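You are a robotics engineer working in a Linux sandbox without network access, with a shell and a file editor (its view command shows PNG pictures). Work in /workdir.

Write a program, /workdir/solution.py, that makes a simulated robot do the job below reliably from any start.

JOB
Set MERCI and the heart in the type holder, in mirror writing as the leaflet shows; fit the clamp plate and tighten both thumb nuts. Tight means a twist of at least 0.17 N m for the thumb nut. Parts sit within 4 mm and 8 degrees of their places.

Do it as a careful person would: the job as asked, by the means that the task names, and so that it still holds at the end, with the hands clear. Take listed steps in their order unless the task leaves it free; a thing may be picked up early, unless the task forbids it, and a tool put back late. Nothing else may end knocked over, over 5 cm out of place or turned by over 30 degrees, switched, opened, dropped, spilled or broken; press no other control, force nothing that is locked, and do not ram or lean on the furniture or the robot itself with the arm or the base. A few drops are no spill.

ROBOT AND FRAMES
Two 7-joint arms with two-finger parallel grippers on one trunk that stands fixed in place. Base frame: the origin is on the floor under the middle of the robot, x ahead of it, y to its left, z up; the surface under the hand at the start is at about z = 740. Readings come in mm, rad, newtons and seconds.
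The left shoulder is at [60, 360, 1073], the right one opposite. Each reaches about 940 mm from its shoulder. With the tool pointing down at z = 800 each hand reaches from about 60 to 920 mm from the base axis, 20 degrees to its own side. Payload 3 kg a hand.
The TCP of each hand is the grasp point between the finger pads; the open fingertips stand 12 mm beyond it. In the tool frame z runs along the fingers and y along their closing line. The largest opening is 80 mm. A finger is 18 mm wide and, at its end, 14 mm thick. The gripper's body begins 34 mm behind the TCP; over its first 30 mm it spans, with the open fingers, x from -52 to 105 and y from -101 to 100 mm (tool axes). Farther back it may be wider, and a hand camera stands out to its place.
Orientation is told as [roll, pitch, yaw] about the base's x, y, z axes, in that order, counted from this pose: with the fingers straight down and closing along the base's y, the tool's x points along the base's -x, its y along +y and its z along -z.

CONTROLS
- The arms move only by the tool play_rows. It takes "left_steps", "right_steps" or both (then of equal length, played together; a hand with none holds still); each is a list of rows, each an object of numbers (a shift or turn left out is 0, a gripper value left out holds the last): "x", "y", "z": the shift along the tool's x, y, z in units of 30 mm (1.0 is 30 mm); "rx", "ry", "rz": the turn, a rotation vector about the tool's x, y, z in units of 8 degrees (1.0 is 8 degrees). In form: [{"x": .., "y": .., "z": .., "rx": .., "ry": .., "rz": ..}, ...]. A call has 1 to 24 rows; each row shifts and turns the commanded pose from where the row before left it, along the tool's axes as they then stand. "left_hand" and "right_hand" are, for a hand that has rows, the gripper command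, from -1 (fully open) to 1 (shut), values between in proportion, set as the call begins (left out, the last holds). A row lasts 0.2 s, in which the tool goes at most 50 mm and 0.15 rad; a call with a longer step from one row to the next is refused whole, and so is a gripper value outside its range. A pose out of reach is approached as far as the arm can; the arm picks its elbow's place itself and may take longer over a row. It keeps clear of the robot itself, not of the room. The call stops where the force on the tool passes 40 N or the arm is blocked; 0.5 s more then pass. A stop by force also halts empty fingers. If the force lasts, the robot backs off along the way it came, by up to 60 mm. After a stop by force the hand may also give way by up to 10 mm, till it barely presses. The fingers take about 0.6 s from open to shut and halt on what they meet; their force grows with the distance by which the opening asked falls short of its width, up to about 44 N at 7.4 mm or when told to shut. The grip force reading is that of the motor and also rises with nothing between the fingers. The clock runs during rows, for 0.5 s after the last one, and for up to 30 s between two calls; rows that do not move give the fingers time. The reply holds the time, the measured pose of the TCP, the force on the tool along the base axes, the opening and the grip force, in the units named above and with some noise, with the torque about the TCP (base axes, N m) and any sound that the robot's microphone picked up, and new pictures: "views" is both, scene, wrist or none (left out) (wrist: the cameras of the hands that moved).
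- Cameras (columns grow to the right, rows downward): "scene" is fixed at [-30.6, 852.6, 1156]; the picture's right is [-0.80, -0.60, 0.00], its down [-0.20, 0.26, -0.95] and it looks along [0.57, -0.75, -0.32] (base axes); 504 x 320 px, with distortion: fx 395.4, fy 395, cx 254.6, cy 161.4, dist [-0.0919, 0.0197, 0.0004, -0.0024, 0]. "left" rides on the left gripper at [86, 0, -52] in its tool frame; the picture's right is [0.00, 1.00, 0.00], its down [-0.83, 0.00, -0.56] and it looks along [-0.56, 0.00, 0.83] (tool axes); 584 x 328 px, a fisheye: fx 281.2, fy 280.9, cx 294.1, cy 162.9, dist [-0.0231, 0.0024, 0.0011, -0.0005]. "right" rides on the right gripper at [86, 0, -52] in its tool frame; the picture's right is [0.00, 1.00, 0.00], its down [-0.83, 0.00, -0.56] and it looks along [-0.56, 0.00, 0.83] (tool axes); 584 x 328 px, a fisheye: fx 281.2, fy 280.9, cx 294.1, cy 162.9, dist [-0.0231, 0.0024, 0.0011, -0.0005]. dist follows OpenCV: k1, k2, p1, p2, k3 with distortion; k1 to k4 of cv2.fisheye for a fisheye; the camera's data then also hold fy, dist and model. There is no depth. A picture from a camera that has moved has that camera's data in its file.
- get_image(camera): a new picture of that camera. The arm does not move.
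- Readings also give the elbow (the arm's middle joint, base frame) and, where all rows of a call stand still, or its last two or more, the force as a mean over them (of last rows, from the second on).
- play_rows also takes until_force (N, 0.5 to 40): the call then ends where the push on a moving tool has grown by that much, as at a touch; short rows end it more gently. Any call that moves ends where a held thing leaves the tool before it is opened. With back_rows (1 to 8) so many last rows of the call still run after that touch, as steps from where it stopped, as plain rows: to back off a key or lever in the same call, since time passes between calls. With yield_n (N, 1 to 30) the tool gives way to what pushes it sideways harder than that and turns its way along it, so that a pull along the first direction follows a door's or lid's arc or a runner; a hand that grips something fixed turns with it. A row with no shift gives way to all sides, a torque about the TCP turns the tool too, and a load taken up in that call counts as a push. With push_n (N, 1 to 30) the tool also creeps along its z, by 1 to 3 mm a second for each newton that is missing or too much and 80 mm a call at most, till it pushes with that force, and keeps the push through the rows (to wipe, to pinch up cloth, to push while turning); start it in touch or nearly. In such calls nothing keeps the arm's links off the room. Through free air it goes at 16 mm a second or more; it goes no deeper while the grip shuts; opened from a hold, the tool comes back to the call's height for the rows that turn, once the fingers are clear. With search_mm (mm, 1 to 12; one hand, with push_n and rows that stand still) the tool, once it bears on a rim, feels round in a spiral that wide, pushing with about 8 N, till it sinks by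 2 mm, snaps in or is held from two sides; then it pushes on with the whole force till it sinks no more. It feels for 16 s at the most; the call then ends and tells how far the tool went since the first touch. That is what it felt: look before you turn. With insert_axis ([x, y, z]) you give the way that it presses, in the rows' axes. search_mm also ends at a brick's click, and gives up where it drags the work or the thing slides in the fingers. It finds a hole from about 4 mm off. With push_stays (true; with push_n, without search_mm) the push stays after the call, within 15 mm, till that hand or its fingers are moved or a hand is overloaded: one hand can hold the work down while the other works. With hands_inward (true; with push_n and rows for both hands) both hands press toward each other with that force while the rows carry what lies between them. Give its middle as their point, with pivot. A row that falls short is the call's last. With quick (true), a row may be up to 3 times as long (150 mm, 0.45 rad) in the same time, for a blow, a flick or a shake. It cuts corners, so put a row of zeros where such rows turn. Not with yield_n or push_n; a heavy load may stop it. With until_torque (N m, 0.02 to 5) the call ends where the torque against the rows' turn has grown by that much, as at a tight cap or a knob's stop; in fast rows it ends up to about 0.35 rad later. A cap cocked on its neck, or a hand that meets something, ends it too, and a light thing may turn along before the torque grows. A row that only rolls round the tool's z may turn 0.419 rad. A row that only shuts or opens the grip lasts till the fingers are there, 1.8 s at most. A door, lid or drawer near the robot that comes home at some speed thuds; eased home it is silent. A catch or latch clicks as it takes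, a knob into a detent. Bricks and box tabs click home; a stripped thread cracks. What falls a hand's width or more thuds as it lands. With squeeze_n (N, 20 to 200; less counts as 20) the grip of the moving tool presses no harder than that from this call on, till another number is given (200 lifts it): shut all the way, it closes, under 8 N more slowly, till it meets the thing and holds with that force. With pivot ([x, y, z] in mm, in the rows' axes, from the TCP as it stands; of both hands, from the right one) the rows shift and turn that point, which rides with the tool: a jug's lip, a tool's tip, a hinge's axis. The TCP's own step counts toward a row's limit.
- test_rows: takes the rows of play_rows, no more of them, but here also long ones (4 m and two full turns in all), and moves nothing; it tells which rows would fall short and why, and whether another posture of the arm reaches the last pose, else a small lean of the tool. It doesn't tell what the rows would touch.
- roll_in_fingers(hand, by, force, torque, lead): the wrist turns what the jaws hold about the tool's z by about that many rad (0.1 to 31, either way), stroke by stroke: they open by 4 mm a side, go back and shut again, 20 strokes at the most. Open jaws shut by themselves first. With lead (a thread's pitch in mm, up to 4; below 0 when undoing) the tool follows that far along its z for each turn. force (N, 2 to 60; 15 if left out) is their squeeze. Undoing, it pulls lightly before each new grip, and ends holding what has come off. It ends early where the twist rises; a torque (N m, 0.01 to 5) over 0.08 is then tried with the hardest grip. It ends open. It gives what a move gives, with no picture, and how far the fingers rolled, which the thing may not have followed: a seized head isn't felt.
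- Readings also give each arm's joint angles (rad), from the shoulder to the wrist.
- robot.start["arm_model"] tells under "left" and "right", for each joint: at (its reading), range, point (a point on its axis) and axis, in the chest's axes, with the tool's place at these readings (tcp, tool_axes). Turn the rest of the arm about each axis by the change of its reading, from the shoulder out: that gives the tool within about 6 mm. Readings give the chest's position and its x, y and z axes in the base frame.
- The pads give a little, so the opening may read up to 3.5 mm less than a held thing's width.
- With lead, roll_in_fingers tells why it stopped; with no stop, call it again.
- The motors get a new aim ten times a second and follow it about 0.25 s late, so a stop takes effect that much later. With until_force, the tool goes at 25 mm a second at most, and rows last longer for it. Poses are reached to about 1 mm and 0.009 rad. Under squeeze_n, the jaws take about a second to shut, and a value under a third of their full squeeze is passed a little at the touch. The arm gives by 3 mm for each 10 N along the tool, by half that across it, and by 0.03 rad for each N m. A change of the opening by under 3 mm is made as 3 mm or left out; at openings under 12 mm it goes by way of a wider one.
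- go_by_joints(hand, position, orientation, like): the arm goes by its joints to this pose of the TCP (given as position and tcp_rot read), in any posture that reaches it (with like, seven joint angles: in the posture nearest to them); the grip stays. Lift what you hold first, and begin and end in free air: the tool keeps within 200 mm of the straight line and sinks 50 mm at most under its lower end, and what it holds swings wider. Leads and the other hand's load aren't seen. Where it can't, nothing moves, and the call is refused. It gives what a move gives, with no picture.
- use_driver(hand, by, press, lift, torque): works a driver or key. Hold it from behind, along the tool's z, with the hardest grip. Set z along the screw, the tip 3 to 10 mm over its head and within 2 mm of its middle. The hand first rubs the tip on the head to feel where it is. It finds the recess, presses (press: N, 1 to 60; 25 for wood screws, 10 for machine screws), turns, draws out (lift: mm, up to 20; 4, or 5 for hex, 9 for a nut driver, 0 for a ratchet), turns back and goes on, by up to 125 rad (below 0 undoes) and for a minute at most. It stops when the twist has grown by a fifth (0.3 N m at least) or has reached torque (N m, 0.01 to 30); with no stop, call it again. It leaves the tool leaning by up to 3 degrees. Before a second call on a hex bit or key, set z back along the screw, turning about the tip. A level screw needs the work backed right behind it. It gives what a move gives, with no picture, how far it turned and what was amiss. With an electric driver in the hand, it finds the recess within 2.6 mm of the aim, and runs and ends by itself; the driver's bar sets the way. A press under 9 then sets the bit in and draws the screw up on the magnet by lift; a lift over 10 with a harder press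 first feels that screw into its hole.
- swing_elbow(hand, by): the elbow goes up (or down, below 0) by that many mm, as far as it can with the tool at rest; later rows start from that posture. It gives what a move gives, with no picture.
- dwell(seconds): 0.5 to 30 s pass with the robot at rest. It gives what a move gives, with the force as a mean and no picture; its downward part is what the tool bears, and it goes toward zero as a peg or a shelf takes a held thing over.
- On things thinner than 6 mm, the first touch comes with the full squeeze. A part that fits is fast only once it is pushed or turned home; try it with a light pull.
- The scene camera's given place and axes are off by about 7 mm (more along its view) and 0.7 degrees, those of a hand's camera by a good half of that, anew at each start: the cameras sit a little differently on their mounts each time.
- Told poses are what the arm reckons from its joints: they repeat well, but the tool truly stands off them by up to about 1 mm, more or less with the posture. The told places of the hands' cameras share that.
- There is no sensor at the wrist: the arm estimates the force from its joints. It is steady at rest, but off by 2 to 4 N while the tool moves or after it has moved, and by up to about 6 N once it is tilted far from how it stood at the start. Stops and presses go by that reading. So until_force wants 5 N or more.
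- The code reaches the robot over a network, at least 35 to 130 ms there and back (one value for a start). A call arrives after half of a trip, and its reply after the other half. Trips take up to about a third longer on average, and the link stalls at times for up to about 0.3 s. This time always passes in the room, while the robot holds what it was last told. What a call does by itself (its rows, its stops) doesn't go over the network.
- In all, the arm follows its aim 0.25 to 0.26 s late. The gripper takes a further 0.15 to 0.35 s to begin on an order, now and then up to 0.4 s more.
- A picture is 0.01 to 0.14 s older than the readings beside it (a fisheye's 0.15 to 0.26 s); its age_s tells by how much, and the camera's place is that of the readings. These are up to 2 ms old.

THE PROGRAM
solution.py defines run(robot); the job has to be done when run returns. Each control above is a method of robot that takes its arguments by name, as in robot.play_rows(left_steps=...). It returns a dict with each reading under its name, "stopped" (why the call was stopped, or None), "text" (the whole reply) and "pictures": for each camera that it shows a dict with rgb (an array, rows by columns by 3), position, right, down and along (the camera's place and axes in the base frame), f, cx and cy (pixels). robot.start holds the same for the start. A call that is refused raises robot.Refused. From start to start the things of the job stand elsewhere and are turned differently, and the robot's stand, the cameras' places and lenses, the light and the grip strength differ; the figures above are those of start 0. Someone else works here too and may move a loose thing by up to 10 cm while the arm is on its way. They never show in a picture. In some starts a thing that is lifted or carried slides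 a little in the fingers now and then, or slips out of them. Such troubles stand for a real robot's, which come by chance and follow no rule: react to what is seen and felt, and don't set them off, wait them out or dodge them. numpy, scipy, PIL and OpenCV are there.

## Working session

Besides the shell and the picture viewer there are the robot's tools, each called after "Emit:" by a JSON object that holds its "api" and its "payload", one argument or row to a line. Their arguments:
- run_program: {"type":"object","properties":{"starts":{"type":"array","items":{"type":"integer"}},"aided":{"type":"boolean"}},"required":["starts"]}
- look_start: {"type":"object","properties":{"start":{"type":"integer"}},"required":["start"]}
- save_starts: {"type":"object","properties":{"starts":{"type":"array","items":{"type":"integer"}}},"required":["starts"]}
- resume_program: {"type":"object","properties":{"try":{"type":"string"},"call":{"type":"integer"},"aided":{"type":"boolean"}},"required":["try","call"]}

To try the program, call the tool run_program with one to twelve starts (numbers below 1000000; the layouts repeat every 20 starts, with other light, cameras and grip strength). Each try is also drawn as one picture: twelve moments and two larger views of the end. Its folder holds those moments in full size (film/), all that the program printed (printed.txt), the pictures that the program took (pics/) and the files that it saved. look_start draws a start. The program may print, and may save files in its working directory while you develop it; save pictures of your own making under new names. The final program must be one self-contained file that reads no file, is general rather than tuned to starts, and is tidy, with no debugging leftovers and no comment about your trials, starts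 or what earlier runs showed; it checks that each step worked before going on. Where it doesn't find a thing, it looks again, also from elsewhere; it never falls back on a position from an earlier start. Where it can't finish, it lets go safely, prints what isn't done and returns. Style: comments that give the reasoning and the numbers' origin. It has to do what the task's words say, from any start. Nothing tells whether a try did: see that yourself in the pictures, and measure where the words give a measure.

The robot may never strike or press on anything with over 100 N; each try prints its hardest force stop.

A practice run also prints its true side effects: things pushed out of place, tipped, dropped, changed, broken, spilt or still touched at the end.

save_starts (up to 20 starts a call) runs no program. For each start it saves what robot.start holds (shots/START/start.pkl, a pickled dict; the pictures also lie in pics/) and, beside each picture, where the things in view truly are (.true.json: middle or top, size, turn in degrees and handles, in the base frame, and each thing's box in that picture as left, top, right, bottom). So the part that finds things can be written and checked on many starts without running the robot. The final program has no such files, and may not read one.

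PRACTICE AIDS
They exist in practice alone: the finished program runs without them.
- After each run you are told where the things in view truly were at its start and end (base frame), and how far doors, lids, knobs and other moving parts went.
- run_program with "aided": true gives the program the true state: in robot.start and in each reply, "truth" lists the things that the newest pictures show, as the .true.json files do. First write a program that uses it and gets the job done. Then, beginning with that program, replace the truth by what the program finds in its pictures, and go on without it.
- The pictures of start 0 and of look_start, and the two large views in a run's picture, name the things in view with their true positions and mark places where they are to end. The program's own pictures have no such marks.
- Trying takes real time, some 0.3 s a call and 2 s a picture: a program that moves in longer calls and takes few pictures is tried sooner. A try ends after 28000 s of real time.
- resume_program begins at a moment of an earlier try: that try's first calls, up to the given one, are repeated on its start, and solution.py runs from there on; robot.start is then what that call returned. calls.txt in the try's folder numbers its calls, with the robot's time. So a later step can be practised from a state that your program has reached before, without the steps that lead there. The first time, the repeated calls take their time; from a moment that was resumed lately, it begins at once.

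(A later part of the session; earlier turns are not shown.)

```bash
cd /workdir && sed -n 1,340p src/70_job.py
```

```text
# ----------------------------------------------------------------------------- the job

# Waypoints and openings of the left hand, above and in front of the leaflets; the right one mirrors them.
SURVEY = (((410, 400, 1060, 0, 22, 0), 80), ((490, 400, 1070, 0, 0, 0), 20),
          ((490, 130, 1070, 0, 0, 0), 50), ((410, 130, 1060, 0, 22, 0), 30))
SURVEY_SHIFTS = ((0, 0), (-40, 60), (20, -60))
# The stamps stop the open fingers at 42 degrees either way from square to the row.
SWING = 31.0
# Half as much again as is asked; the pads slip at 0.35 N m.
TIGHT = 0.26


class Job:
    def __init__(self, robot):
        self.arms = [Arm(robot, "left"), Arm(robot, "right")]
        self.active = None          # the arm that is not parked
        self.bench = None
        self.surveys, self.misses, self.stale = 0, 0, True
        self.carrying = None        # the plan of the part in the hand
        self.failed = []            # the arms and waypoints of picks that went wrong
        self.efforts = {arm: partial(self.effort, arm) for arm in self.arms}
        self.tight = set()
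        self.begun = False          # whether anything has been picked up
        self.homes = {}             # where the spare stamps stood before that

    # -- getting about

    def obstacles(self):
        return self.bench.obstacles() if self.bench else []

    def engage(self, arm):
        """Let one arm work, or none; the other waits at the side."""
        if self.active not in (None, arm):
            self.active.park(self.obstacles())
        self.active = arm

    def effort(self, arm, way):
        """What speaks against an arm's going to a waypoint; a failure there counts against all like it, too."""
        failures = [np.abs(way - failed) for other, failed in self.failed if other is arm]
        repeats = sum(int(off[:3].max() < 60) + int(off.max() < 20) for off in failures)
        return 2 * arm.strain(way) + 0.4 * (arm is not self.active) + abs(way[3] - arm.aim[3]) / 500 + 0.7 * repeats

    def venture(self, arm, path):
        """Follow a path and take a picture. If that fails, the path's end is avoided from then on."""
        self.failed.append((arm, path[-1]))
        view = arm.follow(path, look=True)
        self.failed.pop()
        return view

    def look_at(self, target, distance, earlier=(), toward=None):
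        """A picture of a place: from a given side, else 40 degrees off the earlier ones, else from above."""
        def unfit(side):
            if toward is None and earlier:
                return 15 * sum(max(0, side @ unit(view.origin - target) - 0.77) for view in earlier)
            return 8 * (1 - side @ (UP if toward is None else toward))

        options = []
        for arm, yaw, pitch, farther in itertools.product(self.arms, range(-180, 180, 30), (30, 15, 0, -15), (0, 40, 90)):
            pose = arm.viewpoint(target, distance + farther, yaw, pitch)
            options += [(unfit(-(pose @ arm.eye.mount)[:3, 2]) + farther / 60 + 2 * self.effort(arm, way), arm, way)
                        for way in arm.ways_for(pose)]
        obstacles, refusals = self.obstacles(), 0
        for _, arm, way in sorted(options, key=lambda option: option[0]):
            points = arm.points
            if lifted(way, points)[2] == way[2] and arm.clearance([way], obstacles, points) > 0:
                self.engage(arm)
                path = arm.path_to(way, obstacles)
                if path:
                    return self.venture(arm, path)
                refusals += 1
                if refusals == 12:
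                    break
        raise OutOfSight("no hand can get a close look at a thing")

    def close_views(self, target, distance):
        """Two pictures of a place from different sides, or none if it can't be seen."""
        with suppress(OutOfSight):
            view = self.look_at(target, distance + 15)
            return [view, self.look_at(target, distance, [view])]

    # -- finding things

    def survey(self):
        """Eight pictures from high up, from other places each time. The first ones also calibrate the cameras."""
        shift = np.r_[SURVEY_SHIFTS[self.surveys % len(SURVEY_SHIFTS)], 0, 0, 0, 0]
        self.surveys += 1
        self.engage(None)
        views = []
        for arm in self.arms:
            self.engage(arm)
            for way, opening in SURVEY:
                arm.spread(opening)
                views.append(arm.go(arm.mirrored(way + shift), self.obstacles(), look=True))
            arm.calibrated = arm.calibrated or calibrate(arm.eye, views[-len(SURVEY):]) > 0.85
            if not arm.calibrated:
                raise Trouble(f"the {arm.side} camera does not show the finger pads clearly")
        return views

    def take_stock(self):
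        views = self.survey()
        self.bench = self.bench or Bench(views)
        self.bench.views = views
        keep("survey", None, views, None)
        self.find_holder()
        # A thing whose kind is in doubt, or turns up too often, is looked at anew.
        self.bench.loose = [part for part in self.bench.loose
                            if part.hidden or part.named and len(self.having(part.kind)) <= 1 + (part.kind == "nut")]
        self.bench.find_spots()
        if not self.having("plate"):
            self.find_plate()
        self.check_known()
        self.examine_spots()
        self.stale = False

    def having(self, kind):
        return [part for part in self.bench.known if part.kind == kind and (part.named or part not in self.bench.loose)]

    def locate_holder(self, views, hidden=()):
        """Correct the holder's pose, which a push of 4 N shifts."""
        bench = self.bench
        pose, share = bench.fit_holder(views, "plate" in bench.fitted, hidden)
        log("holder", share, step_between(bench.holder, pose) * K)
        keep("holder", None, views, pose)
        if share < 0.4:
            raise Trouble("the holder is not where it was")
        bench.move_holder(pose)

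    def find_holder(self):
        """Find the holder, and see how far the work in it has come."""
        bench = self.bench
        for score, pose in bench.holder_places():
            bench.move_holder(pose)
            views = self.close_views(apply(pose, (0, 0, RIM)), 175)
            if not views:
                continue
            # Whatever is in it, the outer edges are there. Only the short ones show a shift along the slot.
            fits = [bench.fit_holder(views, plated, [ROW.at(pose)], shift) for plated in (False, True) for shift in (0, -8, 8)]
            pose, share = max(fits, key=lambda fit: fit[1])
            log("find holder", share, score, pose[:3, 3], yaw_of(pose))
            keep("holder", None, views, pose)
            # The holder scores 0.65 or more from afar and 0.5 or more from near; other things reach 0.6 and 0.4.
            if share > 0.35 and score + share > 1.1:
                bench.move_holder(pose)
                bench.fitted = {}
                for name in SEATS:
                    if not self.in_place(name, views) and "plate" not in bench.fitted:
                        break
                return
        raise Trouble("the holder was not found")

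    def find_plate(self):
        bench = self.bench
        for pose in bench.plate_places():
            plate = Part("plate", pose)
            plate.views = self.close_views(plate.centre, 185)
            if not plate.views:
                continue
            neighbours = bench.neighbours(plate.centre)
            plate.refit(plate.views, neighbours)
            plate.refit(plate.views, neighbours, ALL)
            flat = Part("plate", rested("plate", plate.pose), plate.views)
            flat.settle((TABLE, BOARD, TABLE + RIB_TOP), neighbours)
            log("plate", plate.likeness, flat.likeness, plate.pose[:3, 3], flat.pose[:3, 3], tilt_of(plate.pose))
            # Its tilt is told to about 2 degrees, so it is taken to lean only where that is more or fits clearly better.
            plate = plate if plate.likeness + 0.04 * tilt_of(plate.pose) > flat.likeness + 0.2 else flat
            keep("plate", plate, plate.views, pose, neighbours)
            if plate.likeness > 0.6:
                if plate is flat and abs(plate.bottom - TABLE - RIB_TOP) < 1:
                    bench.ribs = bench.ribs or [RIBS.at(plate.pose)]
                bench.loose.append(plate)
                return
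        raise Trouble("the clamp plate was not found")

    def check_known(self):
        """Look whether things still stand as they did: those that something new may have hit, or after misses all."""
        bench = self.bench
        for part in [part for part in bench.loose if part.kind != "plate"]:
            if self.misses > 1 or any(np.linalg.norm(spot - part.centre) < 60 for spot in bench.spots):
                with suppress(OutOfSight):
                    now = Part(part.kind, part.pose)
                    if not now.refit([self.look_at(part.centre, 150)], bench.neighbours(part.centre, part)) \
                            or apart(now.pose, part.pose) > 3:
                        bench.loose.remove(part)
                        bench.spots.append(part.centre)
                    log("neighbour", part.kind, part in bench.loose, now.likeness, now.marked, now.edges, now.centre - part.centre)

    def examine_spots(self):
        """Look at the spots on the work place, which reaches about 450 mm from the holder, and farther if need be."""
        bench = self.bench

        def complete():
            unread = sum(part.hidden for part in bench.loose)
            return sum(not self.having(kind) for kind in WORD) <= unread and len(self.having("nut")) >= 2

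        def worth_a_look(spot):
            # A part that was dropped is not among what has lain farther off from the first.
            old = self.begun and self.misses < 3 and chart(bench.first_views, spot[None, None], "yellow")[0, 0] > 0
            return np.linalg.norm(spot - bench.holder[:3, 3]) < 450 or not complete() and not old

        while (spot := next(filter(worth_a_look, bench.spots), None)) is not None:
            self.examine(spot)
        for part in list(bench.loose) if self.misses else ():
            if not complete() and part.kind != "plate":
                self.examine(part.centre)       # what lies right against it makes no spot of its own
        if not complete():
            self.miss("not all stamps and nuts were found")
        for kind in SPARES:
            for part in self.having(kind):
                if tilt_of(part.pose) < 1 and not self.begun:
                    self.homes[kind] = part.pose

    def miss(self, what):
        """Give up for now; the next search will be more thorough."""
        self.misses += 1
        raise Trouble(what)

    def identify(self, spot):
        """The stamp or nut that is most like what lies at a spot, and whether it fits well enough."""
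        views, neighbours = self.close_views(spot, 135), self.bench.neighbours(spot)
        if not views:
            return None, False

        def best_near(place, offset=0):
            part = recognise(views, meeting_point(views, place, neighbours) + offset, neighbours)
            return part, part.settle(self.bench.levels(part.centre), neighbours)

        part, found = best_near(spot)
        plain = found and part.named and tilt_of(part.pose) < 1
        # A thing that leans or fits badly gets two more looks, one that lies gets them at both its ends.
        if not plain and part.likeness > 0.5 and part.centre[2] > TABLE and (part.edges > 0.35 or self.misses):
            axis = part.pose[:3, 2]
            with suppress(OutOfSight):
                for toward in (axis, -axis) if abs(axis[2]) < 0.7 else (None, None):
                    views.append(self.look_at(part.centre, 135, views, toward))
            part, found = best_near(part.centre)
            # Two things that lie close together make one blot, whose middle is that of neither.
            for offset in circle(12, 0)[1::3] if self.misses else ():
                if not found:
                    part, found = best_near(spot, offset)
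        log("examine", spot, part.kind, found, part.likeness, part.marked, part.edges, part.centre, yaw_of(part.pose), tilt_of(part.pose))
        keep("examine", part, views, frame(spot), neighbours)
        return part, found

    def examine(self, spot):
        bench = self.bench
        part, found = self.identify(spot)
        if found:
            bench.loose.append(part)
            bench.spots = [other for other in bench.spots if distance_from(part.boxes(), other) > 6]
        else:
            bench.spots = [other for other in bench.spots if other is not spot]
            if part is None or part.likeness > 0.3:
                bench.clutter.append(spot)

    def in_place(self, name, views):
        """Whether the views show a part at its seat in the holder. If so, it counts as fitted from now on."""
        bench = self.bench
        bench.fitted.pop(name, None)
        seat = bench.holder @ SEATS[name]
        part = Part(name.split()[0], seat, views)
        if name in WORD:
            # In the row only the faces show clearly.
            patches = [Patch(view, part.centre, ()) for view in views]
            fits = [climb(partial(marking_match, enough=0.2), name, seat @ frame((x, 0, 0)), patches, (0.8, 0.4, 0.2), SLIDING)
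                    for x in (0, -2, -6, -9)]
            part.marked, _, part.pose = best_of(fits, 1)[0]
            # Right beside the bright steel a letter matches less well, down to 0.6; in a single view it is known.
            clear = part.named or len(views) == 1 and part.marked > 0.45
        else:
            heights = (0,) if name == "plate" else np.arange(0, NUT_STARTED - NUT_HOME + 1, 2)
            leeway = ON_LEVEL if name == "plate" else np.array([0.3, 0.3, 2, 1e-3, 1e-3, 1e-3])
            part.pose, share = max((align([part.shape], seat @ frame((0, 0, z)), views, leeway, (3, 2), bench.parts())
                                    for z in heights), key=lambda fit: fit[1])
            part.likeness = share
            top = apply(part.pose, circle(7.5, NUT_HEIGHT))
            clear = share > 0.6 if name == "plate" else share > 0.4 and chart(views, top[None], "yellow").mean() > 0.4
        off = step_between(seat, part.pose)
        log("in place", name, part.likeness, part.marked, off * K)
        keep("place", part, views, seat)
        if clear and np.hypot(*off[:2]) < 3.5 and abs(off[5]) < 0.1:
            bench.fitted[name] = part
        elif name in WORD and part.named and abs(off[1]) < 2 and abs(off[5]) < 0.1:
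            # It has dropped into the slot short of its seat, and is to be taken from there.
            bench.loose = [other for other in bench.loose if other.kind != name] + [part]
        return name in bench.fitted

    # -- moving things

    def plan(self, part, goals, **manner):
        """A plan that the robot agrees to, with the arm brought over the part, and the view from there."""
        for _ in range(8):
            plan = best_plan(self.bench, part, goals, self.efforts, **manner)
            if plan is None:
                break
            arm, points = plan.arm, hand_points(plan.opening)
            log("plan", part.kind, manner, arm.side, plan.pick, plan.place, plan.grip[:3, 3])
            self.engage(arm)
            arm.spread(plan.opening)
            start, end = approach(plan.pick, points), approach(plan.place, points)
            across = next(arm.route(start, end, self.obstacles(), points), None)
            path = across and arm.path_to(start, self.obstacles(), [plan.pick, start] + across + [plan.place])
            if path:
                return plan, self.venture(arm, path)
            self.failed += 2 * [(arm, plan.pick)]
        return None, None

    def pick_up(self, plan, view):
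        """Take a part after a last look at it, since it may have been moved meanwhile."""
        arm, part, bench = plan.arm, plan.part, self.bench
        bench.loose.remove(part)
        part.pose = plan.pose
        # A flat view tells distance badly, so then the earlier ones help.
        views = [view] + (part.views if plan.pick[4] < -10 else [])
        free = (1, 1, 0, 0, 0, 0) if part.kind == "nut" else SLIDING
        found = part.refit(views, bench.neighbours(part.centre), free)
        log("last look", part.kind, found, part.likeness, part.marked, part.edges, step_between(plan.pose, part.pose) * K)
        keep("last", part, views, plan.pose)
        if not found or apart(part.pose, plan.pose) > 4:
            raise Trouble(f"the {part.kind} is not where it was")
        self.failed.append((arm, plan.pick))
        plan.pick = waypoint(part.pose @ plan.grip, plan.pick[3])
        arm.move([approach(plan.pick, arm.points)])
        if arm.press(plan.pick, 3.0, 8.0) > 2.5:
            log("bump", arm.where - plan.pick, arm.reading("ft_force"))
            bench.bumps.append(np.r_[plan.pick[:2], apply(arm.pose, arm.points)[:, 2].min()])
            raise Trouble(f"the fingers met something on their way to the {part.kind}")
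        arm.spread(0, squeeze_n=200)
        log("grip", arm.gap, plan.width, arm.where - plan.pick)
        if abs(arm.gap - plan.width) > 2.5:
            arm.spread(plan.opening)
            raise Trouble(f"the fingers did not get the {part.kind}")
        # The pads centre and square the part; along them it stays where it was.
        off = (inverse(plan.grip) @ inverse(part.pose) @ arm.pose)[:3, 3]
        plan.grip = plan.grip @ frame(off * (1, 0, 1))
        arm.load = part.shape.at(inverse(plan.grip))
        self.carrying, self.begun = plan, True
        arm.move([approach(plan.pick, arm.points)], 15.0)
        self.check_hold(arm.rise(2, look=True))
```

```bash
cd /workdir && sed -n 341,660p src/70_job.py; cat src/debug.py
```

```text
    def check_hold(self, view):
        """Measure how the part sits in the fingers."""
        plan = self.carrying
        arm, part = plan.arm, plan.part
        # Brass mirrors what is near, so edges tell more than colours.
        shape = part.shape.moved(inverse(plan.grip))
        if part.kind == "plate":
            # It is long enough to show its depth and tilt in one view.
            leeways = [np.array([1.5, 0.3, 1.5, 1e-3, 0.05, 0.02])] * 3
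        else:
            # A small part is a little off along the pads, or has slid down them: one view can't tell both at once.
            leeways = [np.array([x, 0.3, z, 1e-3, 1e-3, 1e-3]) for x, z in ((1.5, 0.1), (0.2, 1.5), (0.2, 1.5))]
        fits = [align([shape], arm.pose @ frame((0, 0, z)), [view], leeway) for z, leeway in zip((0, 2, 4), leeways)]
        pose, share = max(fits, key=lambda fit: fit[1] + 0.15 * (fit is fits[0]))
        part.pose = pose @ inverse(plan.grip)
        log("hold", part.kind, share, step_between(arm.pose, pose) * K, arm.gap)
        keep("hold", part, [view], arm.pose @ inverse(plan.grip))
        if share < 0.4 or abs(arm.gap - plan.width) > 2.5 or np.linalg.norm(step_between(arm.pose, pose)[:3]) > 4.5:
            raise Trouble(f"the {part.kind} has slid in the fingers")
        plan.grip = inverse(part.pose) @ arm.pose
        arm.load = part.shape.at(inverse(plan.grip))

    def release(self):
        plan, self.carrying = self.carrying, None
        plan.arm.load = []
        plan.arm.spread(plan.opening)

    def stagings(self, part, cramped):
        """Lists of poses on the free table for a part: upright, else lying where it can be stood up next."""
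        bench, kind = self.bench, part.kind
        places = bench.free_places(part)

        def poses(turn):
            return [frame(place, yaw) @ resting(kind, turn) for place in places for yaw in range(0, 360, 30)]

        if part.named and kind in self.homes:
            yield [self.homes[kind]]
        # Let go at a slant, a thing rocks upright; the narrowest stamp would fall over at 20 degrees, a nut at 65.
        slant = 35 if kind == "nut" else 10
        slants = [frame(**{axis: angle}) for angle in (slant, -slant) for axis in ("pitch", "roll") if kind != "plate"]
        upright = [poses(turn) for turn in [frame()] + slants]
        yield from upright
        # A stamp lies on its side and a nut on its rim; that also rocks back from up to 24 degrees.
        sideways = [frame(pitch=90) @ frame(yaw=spin) for spin in range(0, 360, 90)]
        for turn in {"plate": [], "nut": [frame(pitch=angle) for angle in (90, 100)]}.get(kind, sideways):
            if best_plan(bench, part, poses(turn), self.efforts, cramped=cramped):
                # A stamp can't be stood up from behind: its face has to point roughly at the robot or sideways.
                yield [pose for pose in poses(turn)[:60] if pose[0, 2] < 0.6
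                       and any(best_plan(bench, Part(kind, pose), goals, self.efforts) for goals in upright)]

    def stage(self, part):
        """Move a part that can't go straight into the holder to a free place."""
        for cramped, goals in ((cramped, goals) for cramped in (False, True) for goals in self.stagings(part, cramped)):
            plan, view = self.plan(part, goals, cramped=cramped)
            if plan:
                break
        else:
            self.bench.loose.remove(part)
            self.miss(f"no hand can take the {part.kind}")
        self.pick_up(plan, view)
        arm = plan.arm
        self.check_hold(arm.go(lifted(plan.place, arm.points, 2), self.obstacles(), look=True))
        place = waypoint(plan.goal @ plan.grip, plan.place[3])
        arm.move([raised(place, 12)], 10.0)
        if arm.press(raised(place, -1.5)) > 5:
            raise Trouble(f"something is in the way where the {part.kind} was to go")
        self.release()
        arm.rise()
        self.failed.pop()
        if part.kind == "plate":
            raise Trouble("the plate had to be moved")
        self.bench.spots.insert(0, Part(part.kind, plan.goal).centre)
        self.examine_spots()

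    def fetch(self, kind, seats):
        """Pick a part up in a grip that suits one of its seats in the holder, and tell which seat."""
        bench = self.bench
        for part in list(bench.loose):
            if part.kind != kind and HEAD.at(bench.holder).distance(part.centre) < 16 and part.bottom > BOARD + 3:
                self.stage(part)        # it has fallen into the holder or onto it
        for _ in range(5):
            parts = sorted((part for part in self.having(kind) if part in bench.loose), key=lambda part: -part.marked)
            for part in parts:
                plan, view = self.plan(part, [bench.holder @ seat for seat in seats], fine=True)
                if plan:
                    self.pick_up(plan, view)
                    return inverse(bench.holder) @ plan.goal
            if not parts and kind in WIDTHS:
                parts = sorted((part for part in bench.loose if part.hidden),
                               key=lambda part: abs(WIDTHS[part.kind] - WIDTHS[kind]))
            if not parts:
                self.miss(f"the {kind} was not found")
            self.stage(parts[0])
        raise Trouble(f"the {kind} could not be brought into a good grip")

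    def insert(self, seat, entries):
        """Bring the part in the hand down into a seat in the holder.

        Its way leads through narrow places; each is given by its height over the seat and by how far along
        the slot the part is best off the seat there. Where it sticks, the robot feels for the way in.
        """
        plan, bench = self.carrying, self.bench
        arm = plan.arm

        def way(height, along=0.0):
            return waypoint(bench.holder @ frame((along, 0, height)) @ seat @ plan.grip, plan.place[3])

        # The plate or a nut would hide an end of the holder, so with them the camera looks from beside the row.
        above = lifted(way(0, entries[0][1]), arm.points, 8)
        asides = [np.r_[bench.holder[:3, 1] * by, 0, 0, 0] for by in {"plate": (-50, 50), "nut": (-30, 30)}.get(plan.part.kind, ())]
        path = next(filter(None, (arm.path_to(above + aside, self.obstacles(), [above]) for aside in asides + [0])), None)
        if path is None:
            raise Trouble(f"the {arm.side} arm has no free way")
        view = arm.follow(path, look=True)
        self.check_hold(view)
        self.locate_holder([view], plan.part.boxes(1.0))
        over = way(entries[0][0] + 4, entries[0][1])
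        arm.move([np.r_[over[:2], arm.aim[2], over[3:]], over], 10.0)
        for (height, along), (deeper, _) in zip(entries, entries[1:] + [(-3.5, 0)]):
            arm.move([np.r_[way(0, along)[:2], arm.aim[2], way(0)[3:]]])
            for searched in (False, True):
                arm.press(np.r_[arm.aim[:2], way(deeper + 2)[2], arm.aim[3:]], 1.5)
                short = arm.where[2] - way(max(0, deeper + 2))[2]
                log("press", plan.part.kind, height, short, (inverse(bench.holder @ seat) @ arm.pose @ inverse(plan.grip))[:3, 3], arm.reading("ft_force"))
                if short < 2:
                    break
                if searched:
                    raise Trouble(f"the {plan.part.kind} did not go in")
                arm.play([{}] * 3, push_n=9, search_mm=3)
                log("search", arm.reply["stopped"], arm.reply["text"].split("\n")[-3:])
                arm.aim = arm.where

    def leave(self, name):
        """Let go of the part in its seat, and see that it is there."""
        plan, bench = self.carrying, self.bench
        arm, part = plan.arm, plan.part
        # Feeling its way in, the part may have dragged the holder along.
        dragged = np.r_[(arm.pose @ inverse(plan.grip) - bench.holder @ SEATS[name])[:2, 3], 0]
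        self.release()
        view = arm.rise(25, look=True)
        bench.move_holder(frame(dragged) @ bench.holder)
        if name == "plate":
            bench.fitted[name] = part
        self.locate_holder([view], [] if name == "plate" else part.shape.at(bench.holder @ SEATS[name], 1.0))
        if not self.in_place(name, [view]):
            raise Trouble(f"the {part.kind} does not sit right")
        self.failed.pop()

    # -- the steps

    def set_stamp(self, name):
        """Each stamp goes in 6 mm off the one before and is slid up to it; the last one takes the gap that is left."""
        last = name == WORD[-1]
        entry = frame((0 if last else -6, 0, 0)) @ SEATS[name]
        self.fetch(name, [entry])
        self.insert(entry, [(LETTER_TOP, -2.5 * last), (RIM - SLOT_FLOOR, 0)])
        arm = self.carrying.arm
        if not last:
            reached = (inverse(self.bench.holder @ SEATS[name]) @ arm.pose @ inverse(self.carrying.grip))[0, 3]
            arm.move([raised(arm.where, 0.5)])
            # A millimetre too far only shifts the holder, and makes sure that the row is closed.
            arm.press(arm.aim + np.r_[self.bench.holder[:3, 0] * (1.2 - reached), 0, 0, 0], 1.0)
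        self.leave(name)

    def fit_plate(self, name):
        """The window passes over the letters, which are packed toward +x, before the holes meet the studs."""
        seat = self.fetch(name, [SEATS[name] @ frame(yaw=yaw) for yaw in (0, 180)])
        self.insert(seat, [(SLOT_FLOOR + LETTER_TOP - RIM, 0.7), (STUD_TIP - RIM, 0)])
        self.leave(name)

    def start_nut(self, name):
        seat = self.fetch("nut", [SEATS[name] @ frame((0, 0, NUT_STARTED - NUT_HOME), flip + yaw)
                                  for yaw in (0, 20, -20) for flip in (0, 180)])
        self.insert(seat, [(STUD_TIP - NUT_STARTED, 0)])
        self.leave(name)
        self.tight.discard(name)
        nut = self.bench.fitted[name]
        if nut.bottom < TABLE + NUT_HOME + 2.5:
            # It has slid right over the thread, so it is upside down after all.
            nut.pose = nut.pose @ NUT_FLIP
            self.bench.loose.append(self.bench.fitted.pop(name))
            self.stage(nut)

    def straddle(self, name):
        """Bring open fingers down round a nut on its stud, square to the row. Returns the arm and that waypoint."""
        bench = self.bench
        points = hand_points(2 * NUT_RADIUS + PLAY)

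        def pose(flip):
            return bench.holder @ SEATS[name] @ frame((0, 0, FINGERTIP + 2.5), flip) @ FINGERS_DOWN

        options = [(sum(self.effort(arm, turned(way, by)) for by in (-SWING, SWING)), arm, flip, way)
                   for arm in self.arms for flip in (0, 180) for way in arm.ways_for(pose(flip))]
        for cost, arm, flip, way in sorted(options, key=lambda option: option[0]):
            sweep = [turned(way, by) for by in np.linspace(-SWING, SWING, 5)]
            if cost == np.inf or arm.clearance(sweep, bench.obstacles(bench.fitted[name], 0.0), points) < 0:
                continue
            self.engage(arm)
            arm.spread(2 * NUT_RADIUS + PLAY)
            path = arm.path_to(raised(way, 35), self.obstacles(), sweep)
            if path:
                self.nut_height(name, self.venture(arm, path))
                way = waypoint(pose(flip), way[3])
                arm.move([raised(way, 30)])
                if arm.press(way, 3.0, 8.0) > 2:
                    self.failed.append((arm, turned(way, SWING)))
                    raise Trouble("the fingers met something on their way to a nut")
                return arm, way
        raise Trouble("no hand can turn a nut there")

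    def nut_height(self, name, view):
        """See that a nut is on its stud, and tell how far above the plate."""
        self.locate_holder([view])
        if not self.in_place(name, [view]):
            raise Trouble("a nut is not on its stud")
        return self.bench.fitted[name].bottom - TABLE - NUT_HOME

    def tighten(self, name):
        """Turn a nut clockwise, stroke by stroke, till the torque is reached with the nut down on the plate."""
        # The 6 mm of thread take about 38 strokes.
        for _ in range(4):
            arm, way = self.straddle(name)
            for _ in range(15):
                arm.move([turned(way, SWING)])
                stopped = arm.call("roll_in_fingers", hand=arm.side, by=np.radians(2 * SWING), force=30, torque=TIGHT, lead=PITCH)
                log("roll", stopped, arm.where - way, arm.gap, arm.reply["text"].split("\n")[-1:])
                arm.aim, arm.opening = arm.where, None
                arm.spread(2 * NUT_RADIUS + PLAY)
                if stopped:
                    break
            arm.move([way])
            height = self.nut_height(name, arm.move([raised(way, 35)], 15.0, look=True))
            if stopped and "torque asked for" in stopped and height < 2.5:
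                self.tight.add(name)
                return
        raise Trouble("a nut did not become tight")

    # -- the whole

    def let_go(self):
        """After trouble: put what the hand still holds back where it came from, and clear the table."""
        arm, plan = self.active, self.carrying
        if plan and arm.gap > 5:
            arm.rise(10)
            arm.go(lifted(plan.pick, arm.points, 10), self.obstacles())
            arm.press(raised(plan.pick, -1), 2.0)
        if plan:
            self.release()
        elif arm and arm.opening == 0:
            arm.spread(arm.gap + PLAY, squeeze_n=200)
        if arm:
            arm.rise(10)

    def strays(self):
        """The spare stamps that a falling part has knocked over or aside; one that hides its face may be among them."""
        unread = [part for part in self.bench.loose if part.hidden] if self.homes else []
        return [part for kind, home in self.homes.items() for part in self.having(kind) or unread
                if apart(part.pose, home) > 30 or turn_between(part.pose, home) > 20]

    def remaining(self):
        """The steps that are still to do, in their order: (what, method, the part or its name)."""
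        fitted = self.bench.fitted if self.bench else {}
        steps = [(f"set the stamp {name}", self.set_stamp, name) for name in WORD]
        steps += [("fit the clamp plate", self.fit_plate, "plate")]
        steps += [(f"put thumb {name} on its stud", self.start_nut, name) for name in NUTS]
        return [step for step in steps if step[2] not in fitted] \
            + [(f"tighten thumb {name}", self.tighten, name) for name in NUTS if name not in self.tight or name not in fitted] \
            + [("put a spare stamp back", self.stage, part) for part in self.strays()]

    def work(self):
        # The hands start somewhere over the table: first up, above the leaflets, then aside.
        for arm in self.arms:
            arm.move([np.r_[arm.aim[:2], PARKED[2], arm.aim[3:]]])
            arm.park([])
        attempts = Counter()
        while self.remaining():
            what, step, name = self.remaining()[0]
            if attempts[what] == 10:
                return
            try:
                if self.stale:
                    self.let_go()
                    self.take_stock()
                    continue
                log("STEP", what)
                step(name)
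            except Trouble as trouble:
                print(f"Trying to {what}: {trouble}.")
                self.stale = True
            attempts[what] += 1

    def finish(self):
        """Leave the hands empty and at the sides."""
        for _ in range(3):
            try:
                self.let_go()
                return self.engage(None)
            except Trouble as trouble:
                print(f"Clearing the hands: {trouble}.")


def run(robot):
    job = Job(robot)
    try:
        job.work()
    except Trouble as trouble:
        print(f"Giving up: {trouble}.")
    job.finish()
    left = [step[0] for step in job.remaining()]
    print("Not done: " + "; ".join(left) + "." if left else "Done: the type is set and clamped.")

import pickle, time
K = np.r_[1, 1, 1, 57.3, 57.3, 57.3]
KEPT = []
T0 = time.time()
MAX_TROUBLES = 16
MAX_REAL = 4500
DROP_RATE, MAX_DROPS, DROP_SEED = 0, 3, 3
STOP_AT = "tighten"
FAKE = (0, 0)
class Abort(Exception): pass
def fmt(a):
    if isinstance(a, (float, np.floating)): return "%.2f" % a
    if isinstance(a, np.ndarray): return "[" + " ".join("%.1f" % v for v in a.ravel()) + "]"
    return str(a)
def log(*a):
    with open("log.txt", "a") as f: f.write("%4d %5.0f " % (ROBOT.n, ROBOT.t) + " ".join(map(fmt, a)) + "\n")
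    if a[0] == "STEP" and STOP_AT and a[1].startswith(STOP_AT): raise Abort
_view_init = View.__init__
def _init(self, eye, tool, gap, picture):
    _view_init(self, eye, tool, gap, picture)
    self.i, self.truth = ROBOT.pics - 1, ROBOT.last.get("truth")
    self.n, self.side = ROBOT.n, [k for k, p in ROBOT.last["pictures"].items() if p is picture][0]
View.__init__ = _init
def keep(tag, part, views, ref, boxes=()):
    KEPT.append(dict(tag=tag, n=ROBOT.n, kind=part and part.kind, pose=part and part.pose.copy(), ref=ref, boxes=[(b.low, b.high, b.pose) for b in boxes],
                     views=[dict(i=v.i, truth=v.truth, n=v.n, side=v.side, tool=v.tool, gap=v.gap, eye=dict(v.eye.__dict__)) for v in views]))
class Spy:
    pics = 0
    def __init__(self, robot): self.r, self.n, self.t, self.troubles, self.spent = robot, 0, 0, 0, 0
    drops, plan, count = 0, None, 0
    def inject(self, f, name, k):
        """practice only: let go of a carried part at a random row"""
        plan = JOB.carrying
        if not DROP_RATE or plan is None or name != "play_rows" or JOB.stale: return f(**k)
        if plan is not self.plan:
            self.plan = plan
            self.count = int(self.rng.integers(1, 26)) if self.rng.random() < DROP_RATE and self.drops < MAX_DROPS else 10 ** 6
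        side = plan.arm.side; rows = k[side + "_steps"]
        if "until_force" in k or "push_n" in k: self.count = 10 ** 6
        if self.count > len(rows):
            self.count -= len(rows); return f(**k)
        f(**{side + "_steps": rows[:self.count]}); self.count = 10 ** 6; self.drops += 1
        r = f(**{side + "_steps": [{}], side + "_hand": 1 - (plan.width + 5) / 40})
        log("INJECTED DROP", plan.part.kind, np.array(r[side + "_position"]), "holder frame", apply(inverse(JOB.bench.holder), r[side + "_position"]))
        r = f(**{side + "_steps": [{}], side + "_hand": 1}); self.n += 2
        return dict(r, stopped="injected drop")
    def __getattr__(self, name):
        f = getattr(self.r, name)
        if name in ("start", "Refused"): return f
        def g(**k):
            self.n += 1
            if time.time() - T0 > MAX_REAL: raise Abort
            t0 = time.time(); r = self.inject(f, name, k); self.spent += time.time() - t0
            self.t = r.get("t", self.t) or self.t; self.last = r; self.pics += len(r.get('pictures') or ())
            if name == "test_rows" and "fall short" in r["text"]: log("   test:", list(k)[0][:5], r["text"][:300].replace("\n", " "))
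            if r.get("stopped") and "until_force" not in k: log("   stopped:", name, r["stopped"])
            for l in r['text'].split('\n'):
                if 'sound' in l or 'heard' in l: log('   SOUND', l)
            return r
        return g
_job_init = Job.__init__
def _jinit(self, robot):
    global JOB
    JOB = self; _job_init(self, robot)
Job.__init__ = _jinit
class fake: place, count, mode = None, 0, 0
_oriented, _release = oriented, Job.release
def oriented(pose, views):
    pose = _oriented(pose, views)
    if fake.count < fake.mode and (fake.place is None or np.hypot(*(pose[:2, 3] - fake.place)) < 30):
        fake.place = pose[:2, 3]; log("FAKE FLIP"); return pose @ NUT_FLIP
    return pose
def _rel(self):
    plan = self.carrying
    if plan.part.kind == "nut" and apart(plan.goal, self.bench.holder) > 90: fake.place = plan.goal[:2, 3]; fake.count += 1
    _release(self)
Job.release = _rel
_run, _print = run, print
def print(*a):
    _print(*a); log("PRINT", *a)
    ROBOT.troubles += a[0].startswith("Trying")
    if ROBOT.troubles >= MAX_TROUBLES: raise Abort
def run(robot):
    global ROBOT
    ROBOT = Spy(robot)
    ROBOT.rng = np.random.default_rng([DROP_SEED, int(abs(robot.start["left_position"][0]) * 10), int(robot.start["pictures"]["left"]["f"] * 100)])
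    fake.mode = int(ROBOT.rng.choice(FAKE))
    try: _run(ROBOT)
    except Abort: _print("ABORTED")
    finally:
        import resource; log("real time", time.time() - T0, "in calls", ROBOT.spent, "MB", resource.getrusage(resource.RUSAGE_SELF).ru_maxrss // 1000)
        pickle.dump(KEPT, open("kept.pkl", "wb"))
```

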